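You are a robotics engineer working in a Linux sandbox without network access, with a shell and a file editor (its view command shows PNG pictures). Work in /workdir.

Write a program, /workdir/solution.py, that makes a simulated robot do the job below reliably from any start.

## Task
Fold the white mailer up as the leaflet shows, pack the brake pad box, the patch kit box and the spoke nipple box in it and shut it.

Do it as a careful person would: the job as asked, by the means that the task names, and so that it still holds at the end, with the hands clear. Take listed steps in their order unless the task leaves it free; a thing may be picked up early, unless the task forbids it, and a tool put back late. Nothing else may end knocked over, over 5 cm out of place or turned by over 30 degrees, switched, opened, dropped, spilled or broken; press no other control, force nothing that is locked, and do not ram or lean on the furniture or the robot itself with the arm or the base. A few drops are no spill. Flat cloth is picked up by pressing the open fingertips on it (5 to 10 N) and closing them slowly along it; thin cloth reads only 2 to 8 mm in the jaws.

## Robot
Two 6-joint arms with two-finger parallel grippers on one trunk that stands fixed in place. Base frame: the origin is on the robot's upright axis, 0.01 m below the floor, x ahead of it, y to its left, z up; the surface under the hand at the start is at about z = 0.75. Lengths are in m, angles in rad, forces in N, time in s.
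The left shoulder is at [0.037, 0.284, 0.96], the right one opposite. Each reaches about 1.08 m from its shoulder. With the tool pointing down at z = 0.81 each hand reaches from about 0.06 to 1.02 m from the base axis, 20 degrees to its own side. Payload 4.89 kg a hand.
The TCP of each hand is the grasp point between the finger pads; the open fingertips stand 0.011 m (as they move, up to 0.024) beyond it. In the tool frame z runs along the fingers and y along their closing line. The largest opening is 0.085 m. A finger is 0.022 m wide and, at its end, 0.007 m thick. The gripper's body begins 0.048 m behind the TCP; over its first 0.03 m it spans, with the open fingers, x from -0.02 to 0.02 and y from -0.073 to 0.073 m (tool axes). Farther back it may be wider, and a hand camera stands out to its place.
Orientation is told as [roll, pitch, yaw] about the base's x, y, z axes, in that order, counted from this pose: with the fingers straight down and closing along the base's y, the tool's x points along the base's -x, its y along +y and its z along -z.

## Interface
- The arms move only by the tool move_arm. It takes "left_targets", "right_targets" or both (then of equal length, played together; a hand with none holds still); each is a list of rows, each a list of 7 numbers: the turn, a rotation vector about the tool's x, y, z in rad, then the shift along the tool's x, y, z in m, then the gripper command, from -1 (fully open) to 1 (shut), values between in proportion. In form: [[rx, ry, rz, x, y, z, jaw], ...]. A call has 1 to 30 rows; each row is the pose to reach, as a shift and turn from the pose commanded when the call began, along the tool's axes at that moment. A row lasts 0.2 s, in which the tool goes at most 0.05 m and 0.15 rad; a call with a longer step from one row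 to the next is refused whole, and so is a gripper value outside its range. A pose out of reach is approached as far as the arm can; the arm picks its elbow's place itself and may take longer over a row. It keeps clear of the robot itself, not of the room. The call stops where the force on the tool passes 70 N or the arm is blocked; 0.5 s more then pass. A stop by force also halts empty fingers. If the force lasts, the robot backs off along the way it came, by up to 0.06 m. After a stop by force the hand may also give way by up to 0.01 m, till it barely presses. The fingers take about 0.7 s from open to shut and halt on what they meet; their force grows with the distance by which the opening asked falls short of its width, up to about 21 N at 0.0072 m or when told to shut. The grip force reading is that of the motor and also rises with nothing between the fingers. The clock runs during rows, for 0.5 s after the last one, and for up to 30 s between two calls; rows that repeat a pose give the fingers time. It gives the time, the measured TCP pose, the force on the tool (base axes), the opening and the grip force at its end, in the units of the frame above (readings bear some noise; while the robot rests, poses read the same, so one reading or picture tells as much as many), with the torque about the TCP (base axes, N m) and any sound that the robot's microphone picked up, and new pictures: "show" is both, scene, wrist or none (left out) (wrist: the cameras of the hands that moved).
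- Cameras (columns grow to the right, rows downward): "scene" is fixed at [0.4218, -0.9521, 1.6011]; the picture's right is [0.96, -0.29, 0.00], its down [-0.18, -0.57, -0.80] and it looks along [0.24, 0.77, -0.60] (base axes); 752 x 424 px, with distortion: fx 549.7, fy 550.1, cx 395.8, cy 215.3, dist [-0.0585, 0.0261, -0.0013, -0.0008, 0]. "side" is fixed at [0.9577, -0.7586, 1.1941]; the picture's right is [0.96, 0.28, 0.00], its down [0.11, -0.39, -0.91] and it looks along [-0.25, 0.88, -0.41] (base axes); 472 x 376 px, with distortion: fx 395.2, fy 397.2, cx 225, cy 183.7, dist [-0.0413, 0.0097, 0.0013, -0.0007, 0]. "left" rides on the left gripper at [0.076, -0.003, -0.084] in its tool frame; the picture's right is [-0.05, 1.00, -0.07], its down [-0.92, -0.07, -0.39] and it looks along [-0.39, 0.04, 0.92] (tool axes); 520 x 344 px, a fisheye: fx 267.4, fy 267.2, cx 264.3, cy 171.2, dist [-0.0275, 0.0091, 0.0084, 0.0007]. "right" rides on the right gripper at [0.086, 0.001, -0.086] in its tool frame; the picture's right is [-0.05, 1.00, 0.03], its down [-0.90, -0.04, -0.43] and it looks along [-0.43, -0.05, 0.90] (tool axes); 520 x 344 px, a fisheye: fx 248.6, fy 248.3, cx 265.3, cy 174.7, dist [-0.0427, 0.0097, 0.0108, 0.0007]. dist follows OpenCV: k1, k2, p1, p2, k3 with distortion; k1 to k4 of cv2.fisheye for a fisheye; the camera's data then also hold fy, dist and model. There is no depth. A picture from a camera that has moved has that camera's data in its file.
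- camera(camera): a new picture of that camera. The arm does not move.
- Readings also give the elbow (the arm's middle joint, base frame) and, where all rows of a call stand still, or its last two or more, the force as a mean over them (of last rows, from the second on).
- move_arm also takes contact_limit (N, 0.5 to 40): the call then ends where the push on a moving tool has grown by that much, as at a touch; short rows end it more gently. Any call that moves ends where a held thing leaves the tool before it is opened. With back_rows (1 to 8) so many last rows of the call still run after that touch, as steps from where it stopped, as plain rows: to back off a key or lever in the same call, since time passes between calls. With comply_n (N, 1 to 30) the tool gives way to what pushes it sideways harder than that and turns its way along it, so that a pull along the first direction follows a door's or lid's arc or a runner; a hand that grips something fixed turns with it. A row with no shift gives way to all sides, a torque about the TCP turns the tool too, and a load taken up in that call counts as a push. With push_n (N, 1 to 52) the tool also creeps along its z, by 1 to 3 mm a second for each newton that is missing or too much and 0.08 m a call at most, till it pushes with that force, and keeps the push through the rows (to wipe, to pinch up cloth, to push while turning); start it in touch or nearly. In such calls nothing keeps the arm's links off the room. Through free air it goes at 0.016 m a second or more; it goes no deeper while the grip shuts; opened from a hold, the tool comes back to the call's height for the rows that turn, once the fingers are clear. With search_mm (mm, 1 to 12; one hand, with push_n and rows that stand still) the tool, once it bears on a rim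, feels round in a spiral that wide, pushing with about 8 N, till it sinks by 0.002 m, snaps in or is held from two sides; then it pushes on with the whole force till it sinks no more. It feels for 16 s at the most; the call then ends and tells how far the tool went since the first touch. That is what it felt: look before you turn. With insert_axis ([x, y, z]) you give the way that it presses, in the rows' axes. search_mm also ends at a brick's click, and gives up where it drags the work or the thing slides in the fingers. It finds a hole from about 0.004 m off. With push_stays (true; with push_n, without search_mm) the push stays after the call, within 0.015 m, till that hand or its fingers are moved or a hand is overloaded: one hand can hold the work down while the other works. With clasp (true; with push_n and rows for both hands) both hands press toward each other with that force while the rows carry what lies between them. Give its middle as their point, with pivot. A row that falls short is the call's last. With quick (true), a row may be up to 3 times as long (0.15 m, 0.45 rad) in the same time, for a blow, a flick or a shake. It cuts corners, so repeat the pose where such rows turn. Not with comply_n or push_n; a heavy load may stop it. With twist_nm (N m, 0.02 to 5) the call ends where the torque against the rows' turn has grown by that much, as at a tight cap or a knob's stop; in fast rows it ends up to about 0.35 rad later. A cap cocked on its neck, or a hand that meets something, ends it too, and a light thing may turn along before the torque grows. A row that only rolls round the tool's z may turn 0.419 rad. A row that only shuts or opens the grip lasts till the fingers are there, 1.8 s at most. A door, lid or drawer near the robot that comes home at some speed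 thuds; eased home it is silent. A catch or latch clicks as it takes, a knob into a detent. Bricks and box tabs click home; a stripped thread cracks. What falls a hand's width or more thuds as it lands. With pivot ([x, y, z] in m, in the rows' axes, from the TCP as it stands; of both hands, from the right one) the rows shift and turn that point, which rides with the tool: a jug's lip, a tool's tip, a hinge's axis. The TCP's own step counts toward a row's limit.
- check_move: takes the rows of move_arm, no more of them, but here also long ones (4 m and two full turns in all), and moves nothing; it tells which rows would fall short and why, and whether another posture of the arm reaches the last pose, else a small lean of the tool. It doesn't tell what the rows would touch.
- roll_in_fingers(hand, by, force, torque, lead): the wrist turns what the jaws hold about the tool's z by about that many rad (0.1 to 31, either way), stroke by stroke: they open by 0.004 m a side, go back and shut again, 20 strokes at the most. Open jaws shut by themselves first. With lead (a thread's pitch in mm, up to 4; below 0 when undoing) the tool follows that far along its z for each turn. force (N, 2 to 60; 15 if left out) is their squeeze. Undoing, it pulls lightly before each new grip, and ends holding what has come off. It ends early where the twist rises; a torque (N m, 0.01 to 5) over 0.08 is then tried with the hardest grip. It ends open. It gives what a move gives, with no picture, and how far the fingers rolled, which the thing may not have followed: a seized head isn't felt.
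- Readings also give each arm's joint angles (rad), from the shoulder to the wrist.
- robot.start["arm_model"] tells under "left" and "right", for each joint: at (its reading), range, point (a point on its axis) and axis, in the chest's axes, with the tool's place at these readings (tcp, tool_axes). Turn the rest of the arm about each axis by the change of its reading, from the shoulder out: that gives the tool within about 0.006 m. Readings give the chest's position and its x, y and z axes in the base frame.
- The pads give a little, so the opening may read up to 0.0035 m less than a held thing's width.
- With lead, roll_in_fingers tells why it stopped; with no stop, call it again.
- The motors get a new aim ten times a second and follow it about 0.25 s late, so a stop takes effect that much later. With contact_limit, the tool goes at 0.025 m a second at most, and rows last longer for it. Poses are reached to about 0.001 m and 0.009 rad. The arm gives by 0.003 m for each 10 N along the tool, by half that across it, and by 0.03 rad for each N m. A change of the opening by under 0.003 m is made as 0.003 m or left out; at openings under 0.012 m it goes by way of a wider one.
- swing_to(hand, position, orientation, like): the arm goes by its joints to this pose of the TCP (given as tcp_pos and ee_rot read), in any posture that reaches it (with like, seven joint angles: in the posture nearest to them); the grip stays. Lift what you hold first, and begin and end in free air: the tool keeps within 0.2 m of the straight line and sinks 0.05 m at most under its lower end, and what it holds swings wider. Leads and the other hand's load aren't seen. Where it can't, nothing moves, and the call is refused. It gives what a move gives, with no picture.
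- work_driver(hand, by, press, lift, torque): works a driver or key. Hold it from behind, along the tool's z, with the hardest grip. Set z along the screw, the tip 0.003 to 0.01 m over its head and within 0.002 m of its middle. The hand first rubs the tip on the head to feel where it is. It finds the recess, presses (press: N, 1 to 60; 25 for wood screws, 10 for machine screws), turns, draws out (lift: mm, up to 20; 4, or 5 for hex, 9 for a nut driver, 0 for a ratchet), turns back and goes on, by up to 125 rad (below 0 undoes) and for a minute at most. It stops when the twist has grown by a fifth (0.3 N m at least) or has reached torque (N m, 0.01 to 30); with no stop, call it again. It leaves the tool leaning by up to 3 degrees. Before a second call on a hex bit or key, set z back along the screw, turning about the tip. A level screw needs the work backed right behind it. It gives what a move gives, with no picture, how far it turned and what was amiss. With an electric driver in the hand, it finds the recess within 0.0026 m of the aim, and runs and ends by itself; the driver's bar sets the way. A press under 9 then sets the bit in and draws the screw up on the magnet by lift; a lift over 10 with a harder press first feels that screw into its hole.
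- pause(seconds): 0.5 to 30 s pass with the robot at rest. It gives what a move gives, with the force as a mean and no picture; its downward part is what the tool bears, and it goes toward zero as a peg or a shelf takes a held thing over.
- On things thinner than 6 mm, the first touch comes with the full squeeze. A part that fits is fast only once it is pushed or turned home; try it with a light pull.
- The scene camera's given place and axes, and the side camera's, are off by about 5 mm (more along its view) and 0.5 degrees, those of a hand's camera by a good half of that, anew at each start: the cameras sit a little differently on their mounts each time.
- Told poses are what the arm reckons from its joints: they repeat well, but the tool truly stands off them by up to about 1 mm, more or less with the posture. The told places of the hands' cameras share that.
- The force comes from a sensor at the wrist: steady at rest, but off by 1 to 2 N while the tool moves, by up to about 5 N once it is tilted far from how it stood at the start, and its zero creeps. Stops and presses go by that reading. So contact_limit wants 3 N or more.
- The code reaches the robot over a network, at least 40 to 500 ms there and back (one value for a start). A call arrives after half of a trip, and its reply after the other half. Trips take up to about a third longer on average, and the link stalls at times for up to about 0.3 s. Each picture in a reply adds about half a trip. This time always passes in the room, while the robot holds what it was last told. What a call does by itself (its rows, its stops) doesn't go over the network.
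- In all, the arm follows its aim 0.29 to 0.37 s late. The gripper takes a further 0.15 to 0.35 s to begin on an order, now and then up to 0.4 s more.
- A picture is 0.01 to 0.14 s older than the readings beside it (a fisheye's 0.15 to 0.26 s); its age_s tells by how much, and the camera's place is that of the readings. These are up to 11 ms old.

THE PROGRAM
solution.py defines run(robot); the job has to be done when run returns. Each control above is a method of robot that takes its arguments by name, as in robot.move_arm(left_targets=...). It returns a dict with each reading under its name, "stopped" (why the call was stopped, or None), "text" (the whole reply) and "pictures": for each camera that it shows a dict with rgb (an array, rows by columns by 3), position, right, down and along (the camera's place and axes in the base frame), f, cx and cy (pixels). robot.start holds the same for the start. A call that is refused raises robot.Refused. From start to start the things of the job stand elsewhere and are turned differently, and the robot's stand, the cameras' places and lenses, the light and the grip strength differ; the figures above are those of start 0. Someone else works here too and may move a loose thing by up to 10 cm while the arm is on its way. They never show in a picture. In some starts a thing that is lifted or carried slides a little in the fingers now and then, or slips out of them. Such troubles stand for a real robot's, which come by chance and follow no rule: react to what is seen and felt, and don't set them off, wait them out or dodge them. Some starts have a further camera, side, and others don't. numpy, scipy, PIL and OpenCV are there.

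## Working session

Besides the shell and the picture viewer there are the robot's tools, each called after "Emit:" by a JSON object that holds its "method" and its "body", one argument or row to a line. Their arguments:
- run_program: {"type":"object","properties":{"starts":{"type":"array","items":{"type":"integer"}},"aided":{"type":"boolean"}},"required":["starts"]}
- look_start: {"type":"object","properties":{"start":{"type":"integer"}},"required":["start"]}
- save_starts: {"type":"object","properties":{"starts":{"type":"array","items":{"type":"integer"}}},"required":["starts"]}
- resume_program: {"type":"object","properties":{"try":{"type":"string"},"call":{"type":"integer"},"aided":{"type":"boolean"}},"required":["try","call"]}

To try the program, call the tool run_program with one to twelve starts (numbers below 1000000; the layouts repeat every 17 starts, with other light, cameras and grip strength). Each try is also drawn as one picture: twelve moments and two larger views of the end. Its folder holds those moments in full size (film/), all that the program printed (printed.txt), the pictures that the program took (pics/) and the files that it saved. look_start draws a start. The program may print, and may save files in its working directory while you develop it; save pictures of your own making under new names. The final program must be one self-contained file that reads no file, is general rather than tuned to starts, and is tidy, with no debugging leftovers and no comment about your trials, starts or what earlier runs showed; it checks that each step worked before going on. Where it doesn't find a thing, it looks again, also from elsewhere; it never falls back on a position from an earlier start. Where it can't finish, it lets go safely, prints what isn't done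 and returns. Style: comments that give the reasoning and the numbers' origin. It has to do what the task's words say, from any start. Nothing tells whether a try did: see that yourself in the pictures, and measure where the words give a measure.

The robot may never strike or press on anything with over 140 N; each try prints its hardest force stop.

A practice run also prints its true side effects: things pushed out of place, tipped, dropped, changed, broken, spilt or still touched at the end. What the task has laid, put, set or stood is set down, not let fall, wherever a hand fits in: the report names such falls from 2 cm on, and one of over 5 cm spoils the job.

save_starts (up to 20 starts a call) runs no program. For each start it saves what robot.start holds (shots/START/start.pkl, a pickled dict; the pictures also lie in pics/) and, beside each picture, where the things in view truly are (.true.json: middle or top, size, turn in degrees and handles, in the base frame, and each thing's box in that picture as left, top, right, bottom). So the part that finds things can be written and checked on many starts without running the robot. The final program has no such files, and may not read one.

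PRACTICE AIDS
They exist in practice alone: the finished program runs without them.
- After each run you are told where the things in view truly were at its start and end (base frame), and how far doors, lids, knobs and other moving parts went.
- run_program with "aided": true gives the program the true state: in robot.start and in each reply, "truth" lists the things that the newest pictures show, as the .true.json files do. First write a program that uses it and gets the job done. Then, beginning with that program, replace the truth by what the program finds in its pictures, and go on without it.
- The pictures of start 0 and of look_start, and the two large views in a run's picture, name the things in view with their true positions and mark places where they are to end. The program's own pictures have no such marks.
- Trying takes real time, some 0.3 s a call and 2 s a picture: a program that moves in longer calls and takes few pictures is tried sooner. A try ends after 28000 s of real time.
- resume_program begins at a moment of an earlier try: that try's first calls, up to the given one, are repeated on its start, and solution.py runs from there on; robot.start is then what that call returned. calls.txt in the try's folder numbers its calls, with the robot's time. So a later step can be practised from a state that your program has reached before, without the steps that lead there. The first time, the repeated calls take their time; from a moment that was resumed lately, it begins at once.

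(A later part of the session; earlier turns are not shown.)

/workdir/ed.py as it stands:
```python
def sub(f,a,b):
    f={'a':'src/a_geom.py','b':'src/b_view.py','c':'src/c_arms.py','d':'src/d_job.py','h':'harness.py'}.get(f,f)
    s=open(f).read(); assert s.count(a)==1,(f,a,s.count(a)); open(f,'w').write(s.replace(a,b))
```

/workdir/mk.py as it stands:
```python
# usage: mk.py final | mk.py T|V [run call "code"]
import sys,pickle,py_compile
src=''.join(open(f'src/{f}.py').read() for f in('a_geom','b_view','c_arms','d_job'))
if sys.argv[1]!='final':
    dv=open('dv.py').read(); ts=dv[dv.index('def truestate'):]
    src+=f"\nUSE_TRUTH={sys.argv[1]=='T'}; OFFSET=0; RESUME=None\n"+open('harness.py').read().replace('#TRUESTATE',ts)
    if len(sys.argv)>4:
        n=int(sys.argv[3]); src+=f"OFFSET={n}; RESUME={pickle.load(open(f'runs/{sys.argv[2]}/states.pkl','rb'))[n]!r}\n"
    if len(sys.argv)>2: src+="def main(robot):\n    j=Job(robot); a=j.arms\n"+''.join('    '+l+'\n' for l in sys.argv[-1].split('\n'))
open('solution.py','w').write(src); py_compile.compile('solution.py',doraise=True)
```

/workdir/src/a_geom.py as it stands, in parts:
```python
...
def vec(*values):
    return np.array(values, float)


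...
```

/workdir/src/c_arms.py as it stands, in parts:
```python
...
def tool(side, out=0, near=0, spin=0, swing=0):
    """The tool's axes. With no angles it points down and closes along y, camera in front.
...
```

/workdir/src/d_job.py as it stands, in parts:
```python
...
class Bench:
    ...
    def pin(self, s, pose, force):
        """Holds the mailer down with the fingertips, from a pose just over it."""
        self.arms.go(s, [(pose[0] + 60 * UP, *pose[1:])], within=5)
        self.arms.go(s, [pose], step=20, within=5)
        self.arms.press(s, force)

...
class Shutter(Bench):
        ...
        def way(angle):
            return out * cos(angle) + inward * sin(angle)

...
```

```bash
cd /workdir && sed -n 470,870p src/d_job.py
```

```text
            hinge, axes = vec(0, s * HALF_WIDTH, FACE), tool(s, out=90 - angle)
            return hinge + axes @ tool(s).T @ (astride(60, gap)[0] - hinge), axes, gap

        outer, top, inner = (self.mailer[name] for name in self.side_angles(s, 0, 0, 0))
        if top + inner < 45:
            path = [raising(a) for a in span(outer - 6, 90, 5)] + [tipping(a) for a in span(0, 90, 7.5)]
        else:                           # it has sprung back, and is bent over already
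            path = [cradling(a) for a in span(outer - 5, 90, 5)]
        arms.go(s, [backed(path[0], 110), path[0]], within=3)
        arms.move(s, path, hold=2)
        # The jaws sink astride the wall and close on the way. They lean inward, so that the
        # inner finger lifts the wall as it comes: its tabs would jam on the floor otherwise.
        for _ in range(3):
            if not arms.feel(s, [astride(*p) for p in ((60, 52), (35, 51), (22, 46), (13, 38))], 4, 18):
                arms.move(s, [astride(15 - 0.05 * g, g) for g in span(38, 10, 1.5)], hold=2)
                arms.grip(s, 0)
            if rolled := arms.gap(s) < 13:
                arms.grip(s, 30)
                break
            # Up before open, so that the wall's edge can't wedge itself against a pad.
            arms.move(s, [astride(z, g) for z, g in ((22, 30), (35, 42)) if z > arms.tip(s)[2]]
                      + [astride(60, 52)], step=4)
        arms.go(s, [arms.pose(s, 80 * UP)], within=5)
        return rolled

    def seat_side(self, s):
        """Presses on the wall's top, 68 mm up, until both tabs click into the floor's slots."""
        arms = self.arms
        arms.go(s, [(vec(-3, s * 87, 80), tool(s), 0)] * 4)
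        for z in (59, 55, 51):          # about 20, 30 and 40 N
            arms.move(s, [(vec(-3, s * 87, z), tool(s), 0)], step=2, hold=3)
            if arms.heard.count("click") >= 2:
                break
        arms.travel(s, [arms.pose(s, 50 * UP)])

    def latched(self, s):
        """A side wall stays upright and doubled over only if its tabs hold it."""
        outer, top, inner = (self.mailer[name] for name in self.side_angles(s, 0, 0, 0))
        return outer > 85 and top + inner > 165

    def close_side(self, s):
        """The rest of step 4, and step 5, on one side."""
        def roll(_):
            self.erect_back(s)
            self.arms.heard = ""
            if self.roll_side(s):
                self.seat_side(s)
            if "click" in self.arms.heard:
                angles = self.side_angles(s, (75, 90, 93), (87, 90, 93), (87, 90, 93))
            else:
                angles = self.side_angles(s, (30, 52, 93), (0, 40, 93), (0, 55, 99))
            self.look(s, {**angles, **self.leaning()})

        insist(f"rolling the {SIDE[s]} wall in", roll, lambda: self.latched(s))

    def fold_tray(self):
        """While one hand works on its own side, the other one holds the front wall."""
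        self.raise_walls()
        self.square_up()
        for s, steps in ((LEFT, [self.fold_ears]), (RIGHT, [self.fold_ears, self.lift_side]),
                         (LEFT, [self.lift_side, self.close_side]), (RIGHT, [self.close_side])):
            self.hold_front(-s)
            self.look(s, {"front": (84, 90, 96), **self.leaning()})
            for step in steps:
                step(s)
            self.let_go(-s, 35)
            self.look(-s, {"front": (70, 88, 96), **self.leaning()})


class Packer(Bench):
    """Sets the cartons side by side on the floor, lengthwise from front to back."""

    def outline(self, parts):
        """Points on the parts' edges, in the mailer's frame."""
        return (edges_of(parts)[0] - self.arms.origin) @ self.arms.frame

    def obstacles(self, name):
        others = [carton_parts(carton) for other, carton in self.cartons.items() if carton and other != name]
        return np.vstack([self.outline(parts) for parts in (mailer_parts(self.mailer), *others)])

    def inspect(self, s, names):
        """Looks straight down into the tray, so that the walls hide none of the floor."""
        self.arms.travel(s, [(vec(0, 0, 150), tool(s), OPEN)])
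        view = self.view(s)
        self.adopt(track_mailer([view], self.mailer, {}) or self.mailer)
        return self.spot(s, names, view)

    def grasp_pose(self, s, name):
        """A pose astride the carton's width that is in reach and has room, or None.

        The wrist leans 8 degrees toward the camera, which later keeps it off the open lid.
        The fingers pass the carton by 7 mm a side, and their corners the table by 2 mm.
        """
        carton = self.cartons[name]
        x, y, turn = self.local(carton)
        obstacles = self.obstacles(name)
        swing = (s * turn + 120) % 180 - 120        # camera to the front or to the outside
        for extra, near in product((0, -180 * np.sign(swing)), (8, 0)):
            pose = vec(x, y, 5.5), tool(s, near=near, swing=swing + extra), carton["width"] + 14
            way = [(pose[0] + height * UP, *pose[1:]) for height in span(95, 0, 20)]
            if not any(touches(step, obstacles) for step in way) and self.arms.reaches(s, way):
                return pose
        return None

    def squeeze(self, s, width):
        """Closes on a carton with 2 to 5 N, which carries its weight of 1 N several times over.

        Jaws that are asked for 1 mm less than its width drive on hard enough to crush it.
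        So they creep up on it, by way of a wider opening since they make no step under 3 mm.
        """
        for gap in span(width + 2.25, width - 3.5, 0.25):
            self.arms.move(s, [self.arms.pose(s, gap=gap + 4.5)] * 3 + [self.arms.pose(s, gap=gap)], hold=2)
            if self.arms.reading[SIDE[s] + "_grip_force"] >= 2.2:
                return True
        return False

    def pick(self, s, name):
        """Takes hold of a carton, looking again from close by since it may have been moved."""
        arms = self.arms
        # Each stage has its height, and how far sideways the hand may still go on the way there.
        for height, drift in ((95, np.inf), (28, 20), (0, 6)):
            pose = self.grasp_pose(s, name)
            if pose is None or np.linalg.norm((pose[0] - arms.tip(s))[:2]) > drift:
                return False
            if height:
                arms.go(s, [(pose[0] + height * UP, *pose[1:])], within=height / 15)
                if not self.spot(s, [name]):
                    return False
        arms.feel(s, [pose])
        size = {key: self.cartons[name][key] for key in ("length", "width")}
        held = arms.tip(s)[2] < 10 and self.squeeze(s, size["width"])
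        self.sizes[name] = size if held else None
        return held

    def place(self, s, name, side, room):
        """Carries the held carton in over the side wall and sets it down by touch.

        side: LEFT, RIGHT or 0 for the middle; room: how far from the middle its inner edge
        is to lie. The hand is too wide to stand near a wall, so there it leans 20 degrees
        toward the middle and sets the carton on that edge.
        """
        arms, width = self.arms, self.cartons[name]["width"]
        tip, axes, gap = arms.pose(s)
        square = tool(s, near=np.degrees(np.arccos(min(1, -axes[2, 2]))))
        path = [(tip + 30 * UP, axes, gap)]
        if tip[0] > 0:                              # round the lid's wing
            path += [(vec(tip[0], s * max(s * tip[1], 255), 35), axes, gap),
                     (vec(0, s * 255, 35), square, gap)]
        lean = about(X, 20 * side)
        # 3 mm behind the middle, since the flap is to come down inside the front wall.
        goal = vec(3, side * room, BOARD) + lean @ vec(0, side * width / 2, tip[2])
        path += [(vec(0, s * 160, 90), square, gap), (vec(3, 0, 90), square, gap)]
        if arms.move(s, path, step=25, hold=1, laden=True):     # it slipped: lower what may be left
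            arms.feel(s, [arms.pose(s, (tip - arms.tip(s)) * UP)])
            return
        arms.anchor(s)
        arms.move(s, [(goal + 80 * UP, lean @ square, gap)])
        arms.feel(s, [(goal - 1.5 * UP, lean @ square, gap)], limit=3.5)
        if arms.tip(s)[2] > goal[2] + 22:           # caught on a wall: back to the table for a new hold
            arms.move(s, [(goal + 80 * UP, lean @ square, gap)] + path[::-1], step=25)
            arms.feel(s, [(tip, axes, gap)])

    def release(self, s):
        """Opens the jaws just enough to come free, and rises."""
        arms = self.arms
        arms.grip(s, min(arms.pose(s)[2] + 7, OPEN))
        rise = max(98 - arms.pose(s)[0][2], 0) * UP
        arms.travel(s, [arms.pose(s, 0.2 * rise), arms.pose(s, rise)], step=15)

    def shove(self, s, name, goal):
        """Slides a carton to an x and y, with the shut fingers pressing lightly on its top."""
        arms, carton, axes = self.arms, self.cartons[name], tool(s, near=8)
        x, y, _ = self.local(carton)
        top = vec(x, y - 6 * np.sign(y), carton["z"] + carton["height"] - self.mailer["z"])
        arms.go(s, [(top + 110 * UP, axes, 0)] * 4 + [(top + 8 * UP, axes, 0)])
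        arms.feel(s, [(top - 5 * UP, axes, 0)], step=1, limit=3.5)
        arms.move(s, [arms.pose(s, vec(goal[0] - x, goal[1] - y, 0))], step=3, hold=1)
        arms.travel(s, [arms.pose(s, 90 * UP), arms.pose(s, 110 * UP, OPEN)])

    def clearing(self, s, name):
        """A place near a carton that leaves the fingers more room."""
        place, obstacles = vec(*self.local(self.cartons[name])[:2]), self.obstacles(name)[:, :2]
        return max((place + 40 * vec(cos(angle), sin(angle)) for angle in range(0, 360, 20)),
                   key=lambda p: min(np.linalg.norm(obstacles - p, axis=1).min(), 90)
                   - 0.2 * np.linalg.norm(p - (0, s * 250)))

    def fetch(self, name, side, room):
        """Brings one carton into the tray, whatever happens to it on the way."""
        s = None
        for _ in range(9):      # each round begins with where the carton was last seen
            self.survey([name])
            carton = self.cartons[name]
            nearer = LEFT if self.local(carton)[1] > 0 else RIGHT
            if s and (s != nearer or self.inside(carton)):
                self.park(s)
            if self.inside(carton):
                return
            s = nearer
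            if self.grasp_pose(s, name) is None:
                self.shove(s, name, self.clearing(s, name))
            else:
                if self.pick(s, name):
                    self.place(s, name, side, room)
                self.release(s)
            over_tray = np.abs(self.arms.tip(s)[:2]).max() < 90
            if not (self.inspect if over_tray else self.spot)(s, [name]):
                self.park(s)
        raise GiveUp(f"packing the {name} didn't work")

    def in_the_way(self, carton, side, room):
        """Whether a carton lies where the flap, a wing or the last carton has to come down.
        The limits give the flap 3 mm of play, and the wings 1 mm."""
        x, y, _ = self.outline(carton_parts(carton)).T
        return x.min() < -49 or np.abs(y).max() > 79.5 or (side and (side * y).min() < room - 4)

    def pack(self):
        # The outer two leave room for the last carton, and for a finger to open on either side.
        room = list(self.cartons.values())[-1]["width"] / 2 + FINGER + 4.5
        for name, side in zip(CARTONS, (LEFT, RIGHT, 0)):
            self.fetch(name, side, room)
            s = side or RIGHT
            for _ in range(2):
                carton = self.cartons[name]
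                if carton and self.in_the_way(carton, side, room):
                    self.hold_side(-s)
                    self.shove(s, name, (3, side * (room - 1 + carton["width"] / 2)))
                    self.let_go(-s)
                    self.park(-s)
                    self.inspect(s, [name])
                    self.park(s)


class Shutter(Bench):
    """Steps 6 and 7 of the leaflet: wings and flap bent, lid shut with the flap inside."""

    @staticmethod
    def on_lid(opening, point):
        """A point given from the lid's hinge, x out of its top and z along it, with the lid
        open by this angle."""
        return vec(HALF_DEPTH + 0.5, 0, WALL + FACE) + about(Y, opening - 90) @ point

    def opening(self):
        """The lid's angle against the level."""
        return 180 - self.mailer["back"] - self.mailer["lid"]

    def flap_grip(self, s, opening, angle, gap=0):
        """Jaws astride the flap that is bent by this angle, the tips 15 mm from its crease."""
        tip = self.on_lid(opening, vec(0, s * 25, LID) + about(Y, -angle) @ (15 * UP))
        return tip, about(Y, opening - 90 - angle) @ tool(s, out=30, spin=90), gap

    def bend_flap(self, s):
        """Bends the flap by 120 degrees only: its spring against the front wall is all that
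        keeps the lid shut. The lid tips back meanwhile to keep the wrist off the table."""
        arms, opening = self.arms, self.opening()
        start = self.flap_grip(s, opening, self.mailer["flap"], 40)
        arms.go(s, [arms.pose(s, 90 * UP), backed(start, 75)], within=5)
        arms.go(s, [start])
        arms.grip(s, 0)
        arms.move(s, [self.flap_grip(s, opening + (128 - opening) * a / 120, a)
                      for a in span(self.mailer["flap"], 120, 7)], hold=3)
        arms.move(s, [self.flap_grip(s, 128 - 38 * k, 120 - 54 * k) for k in span(0, 1, 0.12)])
        arms.grip(s, 30)
        arms.travel(s, [backed(arms.pose(s), 65)])
        self.look(s, {"lid": (-30, -8, 10), "flap": (0, 63, 90)})

    def bend_wing(self, s, attempt):
        """Turns a wing inward by its tip, then folds it onto the lid between the jaws."""
        arms, name = self.arms, SIDE[s] + " wing"
        lid = about(Y, self.opening() - 90)
        crease = self.on_lid(self.opening(), vec(0, s * HALF_LID, 48))
        out, inward, axes, gap = s * Y, -lid[:, 0], lid @ tool(s, out=62, spin=90), 42

        def way(angle):
            return out * cos(angle) + inward * sin(angle)

        def pinching(angle, gap=0):     # the tips 15 mm from the crease
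            return crease + 15 * way(angle), about(np.cross(out, inward), angle) @ axes, gap

        def pushing(angle):             # the back of the front finger on the wing's outside
            touch = crease + 42 * way(angle) - FACE * way(angle + 90)
            return touch - (gap / 2 + FINGER) * inward + 5 * out, axes, gap

        def astride(depth, gap):        # the rear finger stays on the lid's outside
            return crease - depth * out + (gap / 2 - 3) * inward, axes, gap

        arms.travel(s, [(vec(40, s * 220, 200), tool(s, out=50, spin=90), 40)])
        if self.mailer[name] < 30:
            arms.go(s, [backed(pinching(0, 40), 75), pinching(0, 40)])
            arms.grip(s, 0)
            arms.move(s, [pinching(a) for a in span(0, 85, 7)], hold=2)
            arms.move(s, [pinching(a) for a in span(85, 48, 7)])
            arms.grip(s, 30)
            arms.travel(s, [backed(pinching(48, 30), 65)])
        arms.go(s, [backed(pushing(20), 30), pushing(25)])
        arms.move(s, [pushing(a) for a in span(30, 95, 7)])
        # A last gap of 15 mm bends it by 163 degrees, from which it springs back to square.
        arms.move(s, [astride(*p) for p in ((15, 40), (28, 36), (36, 26), (38, 15 - 3.5 * attempt))],
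                  step=5, hold=4)
        # The jaws open wider than the wing is long, or it wedges between them like a barb.
        arms.move(s, [astride(38, 72)], step=4, hold=1)
        arms.travel(s, [backed(arms.pose(s), 90)], step=10)
        self.look(s, {"lid": (-30, self.mailer["lid"], 10), name: (0, 91, 108)})

    def pressing(self, s, opening, setback, near=-6, gap=62):
        """Open jaws with the rear fingertip on the lid, this far back from its front edge."""
        point = self.on_lid(opening, vec(FACE, s * 25, LID - setback))
        return point - gap / 2 * vec(cos(near), 0, sin(near)), tool(s, near=near, spin=90), gap

    def close_lid(self, s):
        """Forks the corner of lid and flap with open jaws. The rear finger lowers the lid, and
        the front one tucks the flap under, so that its tip clears the front wall."""
        arms, gap = self.arms, 52

        def pressing(opening, setback, near=0, gap=gap):
            return self.pressing(s, opening, setback, near, gap)

        def forking(opening, angle):    # the front finger 28 mm down the flap
            across, _, along = about(Y, -angle) @ vec(FACE, 0, 28) - FACE * X
            slant = np.degrees(np.arcsin(-across / gap))
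            return pressing(opening, gap * cos(slant) - along, slant - opening)

        opening = self.opening()
        start = pressing(opening + 5, 13, gap=OPEN)
        arms.go(s, [arms.pose(s, 70 * UP), backed(start, 90), start])
        arms.move(s, [pressing(a, np.interp(a, (38, 85), (26, 13)), np.interp(a, (38, 70), (-9, 0)), OPEN)
                      for a in span(opening, 38, 5)])
        arms.move(s, [pressing(38, 26, -9, g) for g in span(OPEN, gap, 5)], hold=1)
        # The tip passes the wall with the lid 31 degrees open, if bent by more than 106.
        arms.move(s, [forking(38, a) for a in span(self.mailer["flap"], 116, 4)])
        arms.move(s, [forking(a, np.interp(a, (19, 26), (108, 116))) for a in span(38, 19, 2)])
        # The rear finger stays at its spot, for a sliding one would drag the box along.
        setback = 50.6
        arms.move(s, [pressing(19, setback, near, 59 - near / 2) for near in span(14, -6, 4)])
        self.press_lid(s, 19, setback, force=8)

    def press_lid(self, s, opening, setback, force):
        """Presses the lid home by touch, lets its crease settle, and leaves it gently."""
        self.arms.feel(s, [self.pressing(s, a, setback) for a in span(opening, -6, 1.5)], limit=force)
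        self.arms.wait(5)
        self.arms.travel(s, [self.arms.pose(s, 12 * UP)], step=2)
        self.arms.travel(s, [self.arms.pose(s, 70 * UP)], step=15)

    def shut_lid(self, s, attempt):
        self.hold_side(-s)
        opening = self.opening()
        if opening > 30:
            self.close_lid(s)
        else:                           # the flap is inside already
            start = self.pressing(s, opening + 8, 12)
            self.arms.go(s, [backed(start, 70), start])
            self.press_lid(s, opening + 8, 12, 8 + 4 * attempt)
        self.let_go(-s)
        self.park(-s)
        self.look(s, {"lid": (0, 90, 93), "flap": (45, 88, 110)})

    def shut(self):
        def flap_poses(s):
            return [backed(self.flap_grip(s, 100, 0), 75), self.flap_grip(s, 128, 120),
                    backed(self.flap_grip(s, 90, 66), 65)]

        first = self.handy(flap_poses, LEFT)
        for s in (first, -first):
            self.hold_front(-s)
            self.look(s, {"lid": (-30, self.mailer["lid"], 15)})
            insist("bending the flap", lambda _: self.bend_flap(s), lambda: self.mailer["flap"] > 45)
            insist(f"bending the {SIDE[s]} wing", lambda attempt: self.bend_wing(s, attempt),
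                   lambda: self.mailer[SIDE[s] + " wing"] > 83)
            self.let_go(-s, 35)
            self.look(-s)
        s = self.handy(lambda s: [(vec(45, s * 25, 250), tool(s, spin=90), OPEN)], LEFT)
        insist("shutting the lid", lambda attempt: self.shut_lid(s, attempt), lambda: self.opening() < 3)


class Job(Folder, Packer, Shutter):
    def withdraw(self):
        """Lets go of everything and raises both hands."""
        for s in SIDE:
            self.arms.anchor(s)
            self.arms.grip(s, min(self.arms.gap(s) + 15, OPEN))
            self.arms.feel(s, [backed(self.arms.pose(s), 100)], limit=20)


def run(robot):
    job = Job(robot)
    steps = [("finding the mailer", job.find_blank), ("folding it", job.fold_tray),
             ("packing it", job.pack), ("shutting it", job.shut)]
    for index, (_, step) in enumerate(steps):
        try:
            step()
        except (GiveUp, robot.Refused) as reason:
            print(f"Stopped, because {reason}. Not done:", ", ".join(name for name, _ in steps[index:]))
            job.withdraw()
            return
    print("The mailer is folded, packed and shut.")
```

```bash
cd /workdir && cat harness.py && cat lg && cat ed.py && ls runs | tail -30
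```

```text
# ======== development harness
import pickle,builtins,sys,time as _time
np.set_printoptions(precision=1,suppress=True,linewidth=200)
_log=open('log.txt','w')
def log(*a): builtins.print(*a,file=_log,flush=True)
LONG={'front':'front wall','back':'back wall','lid':'lid','flap':'tuck flap'}
for _h in SIDE.values(): LONG.update({_h+' front ear':_h+' front ear',_h+' back ear':_h+' back ear',_h+' wing':_h+' lid wing',_h+' outer':_h+' outer wall',_h+' top':_h+' wall top',_h+' inner':_h+' inner wall'})
def sh(k): return {'front':'F','back':'B','lid':'Lid','flap':'T'}.get(k) or ''.join(w[0] for w in k.split()[:-1])+k.split()[-1][0].upper()
FLAT={**{k:0. for k in PANELS},'x':550.,'y':0.,'z':741.,'yaw':0.}
#TRUESTATE
class Spy:
    def __init__(o,r): o.r=r; o.start=r.start; o.Refused=r.Refused; o.n=OFFSET; o.T={}; o.old={}; o.pics=[]; o.states={}; o.upd(r.start)
    def upd(o,r):
        o.seen=[t['name'] for t in r.get('truth') or []]; o.T.update({t['name']:t for t in r.get('truth') or []})
    def __getattr__(o,k):
        def f(**kw):
            j=o.job; o.states[o.n]=pickle.dumps((j.mailer,j.mounts,j.whites,j.cartons,j.arms.aims,j.sizes))
            r=getattr(o.r,k)(**kw); o.n+=1
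            if k!='check_move': o.upd(r)
            return r
        return f
    def changes(o):
        a=o.job.arms; d={sh(k):round(o.T['white mailer '+v]['now']) for k,v in LONG.items() if 'white mailer '+v in o.seen}
        out=[f'{k}={v}' for k,v in d.items() if abs(o.old.get(k,0)-v)>1]; o.old.update({k:v for k,v in d.items() if abs(o.old.get(k,0)-v)>1})
        for k in('white mailer',*CARTONS):
            if k in o.seen:
                t=o.T[k]; v=vec(*np.array(t['centre'])*1000,t['yaw'],t['tilt'])
                if k in o.old and np.abs(v-o.old[k]).max()>1.5: out.append(f"{k[:5]}={np.round(a.frame.T@(v[:3]-a.origin)).astype(int)}{(v[3]-o.job.mailer['yaw']+90*(k!='white mailer'))%180-90:.0f}/{v[4]:.0f}"); o.old[k]=v
                o.old.setdefault(k,v)
        return ' '.join(out)
def where():
    f=sys._getframe(2)
    while f.f_code.co_name in('go','feel','grip','press','_move','look','spot','view','_look'): f=f.f_back
    return f'{f.f_code.co_name}:{f.f_lineno}'
_m=Arms.move
def _move(a,s,*p,**k):
    r=_m(a,s,*p,**k)
    log(f"[{SPY.n}|{a.reading['time']:.0f}] {where()} {SIDE[s][0]}{a.tip(s)} F{a.force(s)} g{a.gap(s):.1f}/{a.reading[SIDE[s]+'_grip_force']:.0f}",SPY.changes(),a.reading.get('heard') or '',('TOUCH' if 'changed by as much' in a.reading['text'] else 'STOP '+a.reading['text'][a.reading['text'].find('stopped'):].split('\n')[0][:130]) if r else '')
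    return r
Arms.move=_move
_v=Bench.view
def _view(j,s):
    v=_v(j,s); v.index=len(SPY.pics); SPY.pics.append(dict(n=SPY.n,tag=where(),hand=s,pic=v.picture,blocks=j.arms.blocks(s),truth=dict(SPY.T),seen=SPY.seen,mount=j.mounts[s],white=j.whites.get(s),mailer=dict(j.mailer))); return v
Bench.view=_view
_t=track_mailer
def track_mailer(views,state,ranges,*more):
    t0=_time.time(); fit=_t(views,state,ranges,*more); SPY.pics[-1].update(prior=state,ranges=ranges,fit=fit,views=[v.index for v in views])
    msg=f"  LOOK {SPY.n} {where()} {_time.time()-t0:.0f}s "+(f"q{quality(views,mailer_parts(fit)):.2f} "+' '.join(f'{sh(k)}={fit[k]:.0f}' for k in ranges)+f" d{vec(*[fit[k]-state[k] for k in('x','y','yaw')])}" if fit else 'NONE')
    if SPY.seen:
        tr=truestate(SPY.T,state['z'],fit or state,SPY.seen); SPY.pics[-1]['true']=tr
        if fit: msg+=f" ERR{vec(*[fit[k]-tr[k] for k in('x','y','yaw')])} "+' '.join(f'{sh(k)}:{fit[k]:.0f}/{tr[k]:.0f}' for k in LONG if abs(fit[k]-tr[k])>2.5)
        if USE_TRUTH and (not fit or np.hypot(fit['x']-tr['x'],fit['y']-tr['y'])>4 or abs(fit['yaw']-tr['yaw'])>2 or any(abs(fit[k]-tr[k])>10 for k in ranges)): fit=tr; msg+=' VISIONFAIL'
    log(msg); return fit
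_c=find_carton
def find_carton(view,white,name,level,*more):
    fit=_c(view,white,name,level,*more); K=('x','y','yaw','length','width'); j=SPY.job
    msg=f"  SPOT {SPY.n} {name[:5]} "+(f"{vec(*j.local(fit),fit['length'],fit['width'])}" if fit else 'NONE')
    if name in SPY.seen:
        t=SPY.T[name]; c=np.array(t['centre'])*1000; tr=dict(x=c[0],y=c[1],z=level(c),yaw=t['yaw'],length=t['size'][0]*1000,width=t['size'][1]*1000,height=16)
        if fit: e=vec(*[fit[k]-tr[k] for k in K]); e[2]=(e[2]+90)%180-90; msg+=f' ERR{e}'
        else: msg+=f' true {vec(*j.local(tr))}'
        if fit and np.abs(e).max()>5: msg+=' VISIONOFF'
    elif fit: msg+=' NOTSEEN'
    log(msg); return fit
_J=Job.__init__
def _init(j,r):
    _J(j,r); r.job=j
    if RESUME:
        m,j.mounts,j.whites,j.cartons,j.arms.aims,*z=pickle.loads(RESUME); j.adopt(m); j.sizes=(z or [j.sizes])[0]
Job.__init__=_init
_run=run
def run(robot):
    global SPY
    SPY=Spy(robot)
    try: main(SPY)
    except GiveUp as e: print('GIVEUP',e)
    finally: pickle.dump(SPY.pics,open('pics.pkl','wb')); pickle.dump(SPY.states,open('states.pkl','wb'))
def main(robot): _run(robot)
#!/bin/sh
# lg run_start from [to] : log lines between call numbers, compacted
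awk -v a=${2:-0} -v b=${3:-9999} 'match($0,/^\[[0-9]+/){n=substr($0,2,RLENGTH-1)+0} n>=a&&n<=b' runs/$1/log.txt | grep -v -E "^\[[0-9|]+\] (park|withdraw)[^=]*$" | sed 's/  */ /g; s/\[ /[/g; s/|[0-9]*\]/]/; s/STOP the force on the tool changed by as much/TOUCH/' | cut -c1-${W:-200}
def sub(f,a,b):
    f={'a':'src/a_geom.py','b':'src/b_view.py','c':'src/c_arms.py','d':'src/d_job.py','h':'harness.py'}.get(f,f)
    s=open(f).read(); assert s.count(a)==1,(f,a,s.count(a)); open(f,'w').write(s.replace(a,b))
048_start8
049_start8
050_start8
051_start17
051_start20
051_start21
051_start23
051_start24
051_start25
051_start26
051_start27
051_start29
051_start30
051_start31
051_start32
052_start27
053_start279166
053_start286282
053_start34006
053_start401143
053_start520469
053_start592219
053_start695675
053_start724727
053_start728135
053_start770949
053_start826023
053_start828126
054_start592219
054_start828126
```

```bash
cd /workdir && W=150 ./lg 054_start828126 355 400; echo; W=150 ./lg 054_start592219 14 60
```

```text
[356] let_go:829 l[-56.7 22.4 39.4] F[-2.6 0.3 1.9] g34.9/0 lW=85 brake=[3 54 11]0/0 patch=[5 -51 10]0/0 spoke=[4 1 11]-1/0 
[357] travel:623 l[-56.6 47.6 88.6] F[-1.6 -0.4 1.4] g34.9/0 Lid=-4 lW=83 white=[3 2 1]-1/0 brake=[5 54 11]-1/0 spoke=[6 2 11]-1/0 
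[358] travel:623 l[-41.5 200.1 190.3] F[-1.7 -0.6 0.5] g85.1/0 
 LOOK 359 shut:1488 1s q0.30 d[2.5 2.2 -1.3] ERR[-0.2 -0.3 -0.1] lfE:93/90 lbE:85/90 lW:87/83 lT:89/85 lI:90/94 rI:90/93
[361] pin:807 r[-0.7 -96. 130.9] F[-1.5 -0.5 0.3] g75.2/0 
[362] pin:808 r[0.7 -96.4 72.3] F[-1.3 -0.8 0.3] g75.2/0 
[363] pin:809 r[1.4 -96.2 64.8] F[-3.3 -0.6 15.4] g76.2/5 patch=[6 -53 10]1/0 
[364] close_lid:1443 l[29.1 24.3 161.2] F[0.6 0.5 0. ] g85.1/0 
[365] close_lid:1443 l[30.5 25.6 161.5] F[0.5 0.6 0.5] g85.1/0 
[366] close_lid:1444 l[-50.1 24.4 126.9] F[0.8 -0.5 2.6] g85.1/0 Lid=50 lW=88 
[367] close_lid:1446 l[-33.2 24.6 123.9] F[0.7 0.2 1.6] g52.5/1 Lid=48 T=64 white=[0 6 1]11/0 brake=[-8 57 11]11/0 patch=[15 -47 10]11/0 spoke=[4 5 11
[368] close_lid:1448 l[-10.9 23.6 105. ] F[0.3 -0.9 3.1] g52.5/0 Lid=60 white=[22 10 1]1/0 brake=[24 61 11]1/0 patch=[29 -45 10]1/0 spoke=[26 7 11]1/0
[369] close_lid:1449 l[-23.6 24.5 82.1] F[-0.9 -1. 1.9] g52.5/0 Lid=73 white=[20 11 1]1/0 brake=[21 62 11]1/0 patch=[27 -44 10]1/0 spoke=[24 8 11]1/0 
[370] close_lid:1452 l[-28.5 24.3 91.5] F[0.6 -0.3 1.6] g62.4/0 T=62 brake=[23 61 11]1/0 spoke=[26 8 11]1/0 
[371] press_lid:1457 l[-31.8 24. 68. ] F[1.1 -1. 4.1] g63.4/1 Lid=86 T=49 white=[6 10 1]-0/0 brake=[10 60 11]1/0 patch=[15 -44 10]1/0 spoke=[12 7 11]1
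[373] travel:623 l[-32.8 24.6 78.1] F[0.3 -0.3 0.9] g62.4/0 Lid=84 white=[19 11 1]-0/0 brake=[22 61 11]1/0 patch=[27 -43 10]1/0 spoke=[25 9 11]1/0 
[374] travel:623 l[-32.5 24.4 147.6] F[0.8 -0.4 0.2] g62.4/0 Lid=54 white=[10 11 1]2/0 brake=[12 60 11]3/0 patch=[21 -42 10]3/0 spoke=[16 8 11]3/0 
[375] travel:623 r[0.2 -118.5 94.2] F[-1.3 -0. -0.3] g76.5/0 
[376] travel:623 r[-34.4 -201.4 190.2] F[-0.8 0.2 0.1] g85.1/0 
[377] travel:623 l[-45.8 198.8 190.3] F[-1.1 -0.1 0.4] g85.1/0 
 LOOK 378 shut_lid:1473 1s q0.35 Lid=52 T=52 d[10.5 11.4 2.2] ERR[-0.6 0.7 0.3] T:52/49 lfE:93/90 lbE:85/90 lT:89/85 lI:90/94
[379] pin:807 r[0.1 -95.9 131.7] F[-1. -0.5 -0.1] g75.2/0 
[380] pin:808 r[0.1 -96. 72.1] F[-1.3 -0.3 0.4] g75.2/0 
[381] pin:809 r[0.7 -96. 65.6] F[-2.4 0.4 14.6] g76.2/5 
[382] close_lid:1443 l[-57.5 24.8 132. ] F[0.5 -0.1 1.1] g85.1/0 
[383] close_lid:1444 l[-50.2 25.1 125.2] F[0.5 0.1 0. ] g85.1/0 
[384] close_lid:1446 l[-33.8 25.7 122.8] F[0.6 -0.1 0.1] g52.5/0 
[385] close_lid:1448 l[-10.9 26.3 104.6] F[-2.5 1.5 3.2] g52.8/2 Lid=59 T=88 white=[9 1 1]-5/0 brake=[16 49 11]-4/0 patch=[13 -54 10]-4/0 spoke=[15 -3
[386] close_lid:1449 l[-24.2 25.4 80.6] F[-1.3 0.9 1.2] g52.5/0 Lid=76 T=76 
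[387] close_lid:1452 l[-29.2 25.3 90.1] F[0.1 -0.6 0.6] g60.8/0 Lid=72 T=62 white=[0 5 1]-10/0 brake=[12 54 11]-10/0 patch=[0 -49 10]-9/0 spoke=[6 1 1
[388] press_lid:1457 l[-32.3 24.8 73.3] F[0.2 0.3 1.9] g60.8/0 Lid=86 T=51 white=[-2 11 1]-3/0 brake=[4 58 11]-3/0 patch=[4 -46 10]-3/0 spoke=[4 5 11]
[390] travel:623 l[-32.7 25.5 86. ] F[1. -0. 1.1] g60.8/1 Lid=75 white=[0 12 1]-3/0 brake=[6 58 11]-3/0 patch=[6 -44 10]-2/0 spoke=[6 5 11]-3/0 
[391] travel:623 l[-32.8 25.2 155.7] F[0.5 0.3 -0.7] g60.8/0 Lid=54 spoke=[4 5 11]-3/0 
[392] travel:623 r[0.3 -118.7 94.7] F[-1.1 -0.3 0.3] g75.2/0 
[393] travel:623 r[-42.5 -199.8 189.9] F[-1.2 -0.4 -0.2] g85.1/0 
[394] travel:623 l[-37.5 201.2 189.7] F[-1.2 -0.3 0.9] g85.1/0 
 LOOK 395 shut_lid:1473 1s q0.34 Lid=52 T=54 d[-1.6 12. -2. ] ERR[-0.3 0.4 0.1] T:54/51 lfE:93/90 lbE:85/90 lT:88/85 lI:90/94
[396] pin:807 r[-0. -95.2 132.1] F[-1.8 -0.7 0.3] g75.2/0 
[397] pin:808 r[0.1 -96. 72.1] F[-1.4 -0.4 0.4] g75.2/0 
[398] pin:809 r[0.3 -96. 65.2] F[-2.4 1.3 13.3] g75.5/4 
[399] close_lid:1443 l[-57.2 24.8 131.4] F[0.2 0. 0.1] g85.1/0 
[400] close_lid:1444 l[-50.1 25.5 125.9] F[0.8 0.2 -0.5] g85.1/0 

[15] travel:623 r[-140.2 -148.2 190.1] F[0.2 -0. -0.2] g85.2/0 
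[18] pin:807 l[-20.2 -24.8 68.6] F[-0.5 0.2 -0.2] g0.0/63 
[19] pin:808 l[-20. -25. 9.1] F[-0.4 0.3 0.1] g0.0/62 
[20] pin:809 l[-19.8 -25.6 8.4] F[-1.5 5.7 28.7] g0.0/70 
[21] travel:623 r[161. -96.5 70.3] F[0. -0.4 -0.2] g85.2/0 
[22] lift_edge:853 r[181.9 -97.6 12.9] F[0.4 -0.4 0. ] g85.2/0 
[23] lift_edge:856 r[181.8 -97.1 3.5] F[-0.1 -0.4 0.4] g85.2/0 TOUCH
[24] lift_edge:862 r[181.8 -97.7 3.4] F[0.2 0.6 1.6] g85.2/0 
[25] lift_edge:875 r[177.3 -96.2 3.2] F[4.1 -0.7 1.6] g85.2/0 
[26] bear_on:873 r[176.7 -95.9 3.3] F[9.1 -3.1 0.5] g85.2/1 
[27] lift_edge:879 r[176.5 -95.9 4.8] F[8.2 -3.5 -0.2] g85.2/1 
[28] lift_edge:890 r[15.9 -94.6 164.5] F[0.1 0.1 0.5] g85.2/0 
[29] lift_edge:891 r[118.1 -94.6 126.5] F[-0.3 -0.1 0. ] g85.2/0 
[30] travel:623 r[127.9 -94.6 172.8] F[0.4 -0.3 0.1] g85.2/0 
[31] travel:623 l[-19.3 -3.2 45.5] F[-0.6 -0.7 -0.3] g0.0/62 
[32] travel:623 r[-139.9 -147.6 190.8] F[-0.3 0.3 0.2] g85.2/0 
 LOOK 33 lift_back:911 1s q0.56 B=1 Lid=-1 d[-0.1 -0.6 -0. ] ERR[0.5 -0.4 0.2] 
[34] pin:807 l[-20.3 -24.8 69.9] F[-1.1 -0. -0.2] g0.0/62 
[35] pin:808 l[-20.6 -24.8 8.9] F[-0.9 0. 1.8] g0.0/71 
[36] pin:809 l[-20.5 -25. 8.5] F[-1.6 5.2 29.6] g0.0/70 
[37] travel:623 r[160.9 -98.5 72. ] F[-0.4 0.3 0. ] g85.2/0 
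[38] lift_edge:853 r[182.1 -97.5 12.1] F[0.3 0.1 -0.1] g85.2/0 
[39] lift_edge:856 r[181.9 -96.7 3.7] F[-0.4 -0.3 0.2] g85.2/0 TOUCH
[40] lift_edge:862 r[181.9 -97.3 3.6] F[-0.1 0.6 1.4] g85.2/0 
[41] lift_edge:862 r[182. -97.2 3.5] F[-0.5 0.1 3.4] g85.6/1 
[42] lift_edge:875 r[177.5 -95.8 3.2] F[4.2 -0.3 3.9] g85.2/1 
[43] bear_on:873 r[176.9 -95.9 3.5] F[9.7 -3. 0.9] g85.2/1 
[44] lift_edge:879 r[176.6 -95.7 4.9] F[10.1 -3.1 0. ] g85.6/1 
[45] lift_edge:890 r[14. -94. 163.6] F[0.4 0.2 0.2] g85.2/0 
[46] lift_edge:891 r[116.5 -94.3 125.6] F[-0.3 0.2 0.1] g85.2/0 
[47] travel:623 r[125.9 -93.9 172.4] F[-0.2 0. -0.3] g85.2/0 
[48] travel:623 l[-20.3 -2.9 45.5] F[-0.7 -0.5 -0.4] g0.0/62 
[49] travel:623 r[-139.2 -149.3 188.9] F[0. 0. 0.] g85.2/0 
 LOOK 50 lift_back:911 1s q0.56 B=1 Lid=-2 d[-0.2 -0.6 -0.1] ERR[0.6 -0.4 0.2] 
[51] pin:807 l[-19.7 -24.6 69.5] F[-0.6 -0.1 -0.5] g0.0/62 
[52] pin:808 l[-20.4 -24.7 8.8] F[-0.9 -0.6 0.9] g0.0/71 
[53] pin:809 l[-20.2 -25.1 8.1] F[-2.3 5. 29. ] g0.0/71 
[54] travel:623 r[161.1 -96.9 72.7] F[-0.5 -0.2 0.2] g85.2/0 
[55] lift_edge:853 r[182.6 -97.5 11.5] F[0.2 -0. 0.2] g85.2/0 
[56] lift_edge:856 r[181.3 -96.9 3.8] F[0.2 -0.1 0.6] g85.2/0 TOUCH
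[57] lift_edge:862 r[181.2 -97.7 3.6] F[0.2 0.9 1.6] g85.2/0 
[58] lift_edge:862 r[181.4 -97.7 3.6] F[-0.3 -0.3 4. ] g85.6/1 
[59] lift_edge:875 r[177.5 -96. 3.4] F[3.1 -0.7 3.4] g85.2/1 
[60] bear_on:873 r[176.4 -96. 3.5] F[10.2 -2.7 0. ] g85.6/1 
```

```bash
cd /workdir && python3 - <<'E'
from ed import sub
sub('d','''        """Two fingertips on a side wall's outer edge hold the box and leave the lid its way."""
        self.pin(s, (vec(0, s * 96, 72), tool(s, out=30, spin=90), 75), 14)
''','''        """Two fingertips on a side wall's outer edge hold the box. The hand leans out just far
        enough for the flap to pass it, since slanting fingertips act as a wedge on the box."""
        self.pin(s, (vec(0, s * 100, 71), tool(s, out=19, spin=90), 75), 24)
''')
E
python3 mk.py V 054_start828126 360 "insist('shut',lambda k: j.shut_lid(1,k),lambda: j.opening()<3,tries=2)"; sed -n 355,365p runs/054_start828126/calls.txt | cut -c1-150
```

```text
355 846.9 s camera
356 849.3 s move_arm
357 851.1 s move_arm
358 853.2 s move_arm
359 853.4 s camera
360 854.8 s check_move
361 856.6 s move_arm
362 858.3 s move_arm
363 860.2 s move_arm
364 863.5 s move_arm
365 864.7 s move_arm
```

Emit:
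{"method": "resume_program", "body": {
  "try": "054_start828126",
  "call": 360,
  "aided": true
}}

```text
start 828126: the program ran to its end; ended at 946 s after 38 calls; force stops 0; side effects: none; picture: runs/055_start828126/film.png
truly, at the start (base frame, m): white mailer middle [0.646, -0.029, 0.745], turned -109.0 degrees; brake pad box middle [0.636, 0.342, 0.752], turned 27.0 degrees; white mailer inside top [0.65, -0.031, 0.746], turned -109.0 degrees; patch kit box middle [0.664, -0.325, 0.751], turned -103.0 degrees; spoke nipple box middle [0.771, -0.307, 0.752], turned -95.0 degrees; white mailer left inner wall middle [0.712, 0.157, 0.745], turned to 0.0 degrees (shut 90.0, open 0.0); white mailer left wall top middle [0.7, 0.123, 0.745], turned to 0.0 degrees (shut 90.0, open 0.0); white mailer left outer wall middle [0.688, 0.09, 0.745], turned to -0.0 degrees (shut 90.0, open 0.0); white mailer left front ear middle [0.602, 0.108, 0.745], turned to -0.0 degrees (shut 90.0, open 0.0); white mailer left back ear middle [0.767, 0.05, 0.745], turned to 0.0 degrees (shut 90.0, open 0.0); white mailer right inner wall middle [0.58, -0.215, 0.745], turned to 0.0 degrees (shut 90.0, open 0.0); white mailer right wall top middle [0.592, -0.182, 0.745], turned to 0.0 degrees (shut 90.0, open 0.0); white mailer right back ear middle [0.69, -0.167, 0.745], turned to 0.0 degrees (shut 90.0, open 0.0); white mailer right outer wall middle [0.604, -0.148, 0.745], turned to -0.0 degrees (shut 90.0, open 0.0); white mailer front wall middle [0.563, 0.0, 0.745], turned to 0.0 degrees (shut 90.0, open 0.0); white mailer right lid wing middle [0.777, -0.188, 0.745], turned to 0.0 degrees (shut 90.0, open 0.0)
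truly, at the end (base frame, m): white mailer middle [0.632, 0.017, 0.745], turned -89.0 degrees; brake pad box middle [0.62, 0.076, 0.755], turned 0.0 degrees; white mailer inside top [0.636, 0.017, 0.746], turned -89.0 degrees; patch kit box middle [0.613, -0.041, 0.754], turned -179.0 degrees; spoke nipple box middle [0.628, 0.019, 0.755], turned 179.0 degrees; white mailer left lid wing middle [0.628, 0.1, 0.826], turned to 88.9 degrees (shut 90.0, open 0.0); white mailer right lid wing middle [0.632, -0.065, 0.826], turned to 90.0 degrees (shut 90.0, open 0.0); white mailer left wall top middle [0.63, 0.108, 0.81], turned to 85.3 degrees (shut 90.0, open 0.0); white mailer right wall top middle [0.634, -0.073, 0.81], turned to 86.8 degrees (shut 90.0, open 0.0); white mailer left front ear middle [0.598, 0.107, 0.776], turned to 89.5 degrees (shut 90.0, open 0.0); white mailer left outer wall middle [0.63, 0.111, 0.778], turned to 89.6 degrees (shut 90.0, open 0.0); white mailer right front ear middle [0.602, -0.073, 0.776], turned to 89.5 degrees (shut 90.0, open 0.0); white mailer right outer wall middle [0.634, -0.076, 0.778], turned to 89.6 degrees (shut 90.0, open 0.0); white mailer left inner wall middle [0.63, 0.104, 0.779], turned to 94.0 degrees (shut 90.0, open 0.0); white mailer right inner wall middle [0.634, -0.069, 0.778], turned to 92.6 degrees (shut 90.0, open 0.0); white mailer left back ear middle [0.661, 0.108, 0.776], turned to 89.5 degrees (shut 90.0, open 0.0)
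truly, parts that move: white mailer left inner wall turns from 90 (shut) to 0 (open) degrees: 0 at the start, 0 to 110.8 on the way, 94 at the end; white mailer left wall top turns from 90 (shut) to 0 (open) degrees: 0 at the start, -0.2 to 98.8 on the way, 85.3 at the end; white mailer left outer wall turns from 90 (shut) to 0 (open) degrees: -0 at the start, -0.5 to 90.4 on the way, 89.6 at the end; white mailer left front ear turns from 90 (shut) to 0 (open) degrees: -0 at the start, -8.2 to 161.6 on the way, 89.5 at the end; white mailer left back ear turns from 90 (shut) to 0 (open) degrees: 0 at the start, -14.4 to 153.6 on the way, 89.5 at the end; white mailer right inner wall turns from 90 (shut) to 0 (open) degrees: 0 at the start, 0 to 103 on the way, 92.6 at the end; white mailer right wall top turns from 90 (shut) to 0 (open) degrees: 0 at the start, 0 to 98.8 on the way, 86.8 at the end; white mailer right back ear turns from 90 (shut) to 0 (open) degrees: 0 at the start, -14.4 to 154.8 on the way, 89.5 at the end
GIVEUP shut didn't work
```

```bash
cd /workdir && W=130 ./lg 055_start828126 360 400
```

```text
[361] pin:807 r[-0.2 -100.1 131.1] F[-1.1 -0.5 0.6] g75.2/0 F=90 B=90 Lid=-4 T=62 lW=83 rfE=90 rbE=90 rW=90 rO=90 rT=87 rI=93 
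[362] pin:808 r[-0.2 -99.8 70.6] F[-0.7 -0.4 0.2] g75.2/0 
[363] pin:809 r[1.1 -100. 61.5] F[0.4 0.8 9.9] g74.9/0 white=[6 4 1]2/0 brake=[5 56 11]2/0 patch=[11 -49 10]2/0 spoke=[8 3 11]2/0 
[364] close_lid:1444 l[31.4 23.5 170. ] F[-0.1 1. 18.7] g83.8/0 Lid=3 T=64 white=[11 8 1]3/0 brake=[11 58 11]3/0 patch=[19 -46 10]
[365] close_lid:1444 l[27.7 25.7 152.6] F[1.3 -0.6 0.4] g85.8/1 Lid=31 lW=88 lT=85 white=[59 13 1]3/0 brake=[72 64 11]3/0 patch=[8
[366] close_lid:1444 l[30.8 25.7 161.6] F[0.4 -0.1 -0.2] g85.1/0 Lid=26 T=62 
[367] close_lid:1445 l[-49.2 24.5 128.1] F[1.8 -0.6 4.9] g86.1/1 Lid=38 white=[-18 12 1]1/0 brake=[-5 64 11]-0/0 patch=[3 -44 10]1
[368] close_lid:1447 l[-33.3 24.9 123. ] F[-0.1 -0.3 -0.7] g52.8/2 Lid=7 T=128 white=[-60 11 1]1/0 brake=[-74 64 11]1/0 patch=[-80
[370] close_lid:1449 l[-10.9 24.8 104.8] F[0.7 -0.4 2.5] g52.5/2 Lid=19 T=136 white=[-31 11 1]-0/0 brake=[-45 65 11]-0/0 patch=[-5
[371] close_lid:1450 l[-22.8 24.7 85.1] F[0.3 -0.1 8.4] g52.8/4 Lid=41 
[372] close_lid:1453 l[-28.1 24.9 93.5] F[1.6 -0.6 6.1] g62.7/3 Lid=34 T=132 white=[-36 11 1]-0/0 brake=[-48 65 11]1/0 patch=[-55 
[373] press_lid:1458 l[-28.7 24.9 92.7] F[0.8 -0.7 2.9] g62.7/3 TOUCH
[375] travel:623 l[-29. 24.7 104.3] F[0.6 -0.1 0.3] g62.4/1 Lid=27 T=125 brake=[-50 66 11]1/0 patch=[-57 -48 10]-0/0 spoke=[-40 11
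[376] travel:623 l[-29.1 25.1 173.3] F[0.8 -0.3 -1.2] g62.7/3 Lid=6 T=106 white=[-31 11 29]-0/8 brake=[-45 66 37]1/8 patch=[-52 -4
[377] travel:623 r[-0.4 -113.9 92.8] F[-0.5 -0.3 -0.8] g74.9/0 
[378] travel:623 r[-34.4 -201.3 190.5] F[-1.4 -0.1 0.2] g85.1/0 lbE=90 lO=90 lI=94 
[379] travel:623 l[-45.4 198.4 191.3] F[-0.9 0.2 0.6] g85.1/0 Lid=18 T=81 lfE=90 white=[-32 24 1]3/0 brake=[-45 83 11]2/0 patch=[-
 LOOK 380 shut_lid:1474 2s q0.39 Lid=17 T=83 d[-32. 23.6 2.6] ERR[-1. -1.1 0. ] lfE:93/90 lbE:85/90 lT:88/85 lI:89/94
[381] pin:807 r[-0.1 -99.7 130.5] F[-1. -0.6 -0.2] g75.2/0 
[382] pin:808 r[-0.8 -100.5 71.5] F[-0.5 -0.2 0.1] g75.2/0 
[383] pin:809 r[0.8 -99.5 63.6] F[-2.8 1.2 23.7] g75.5/11 white=[3 1 1]0/0 
[384] close_lid:1444 l[-4.3 25. 161.7] F[0.5 -0.3 0.1] g85.1/0 
[385] close_lid:1445 l[-49.6 25.1 126.4] F[2. -0.3 1.4] g85.1/0 Lid=50 
[386] close_lid:1447 l[-33.7 25.4 123.9] F[-0. -0.4 1.4] g51.8/0 
[387] close_lid:1449 l[-10.2 25.5 106.5] F[-1.1 0.7 6. ] g52.8/3 T=112 patch=[-16 -57 10]0/0 
[388] close_lid:1450 l[-23.1 25.8 81.6] F[1.9 0.4 3.2] g52.5/3 Lid=68 T=106 
[389] close_lid:1453 l[-28.8 25.4 90.9] F[1.9 -0.3 2.5] g62.1/1 T=104 
[390] press_lid:1458 l[-32.2 25. 76.9] F[0.7 0.4 3.8] g61.4/1 Lid=83 T=96 TOUCH
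[392] travel:623 l[-32.6 25.2 88.2] F[0.5 -0.1 -0.2] g61.4/0 Lid=73 T=102 
[393] travel:623 l[-32.9 25.3 157.9] F[0.4 0.3 -0.1] g61.4/0 Lid=51 T=81 
[395] travel:623 r[1.2 -115. 117.6] F[-1.1 0.2 -0.3] g74.2/0 patch=[-18 -57 10]0/0 
[396] travel:623 r[-43.9 -199.1 189.2] F[-0.8 -0.2 -0.2] g83.2/0 
[397] travel:623 l[-37. 200.7 190.3] F[-1.3 -0.2 1.3] g84.8/0 
 LOOK 398 shut_lid:1474 1s q0.37 Lid=50 T=82 d[0.6 0.6 0.5] ERR[-1. -0.2 0.2] lfE:93/90 lbE:85/90 lT:88/85 lI:89/94 rI:90/93
```

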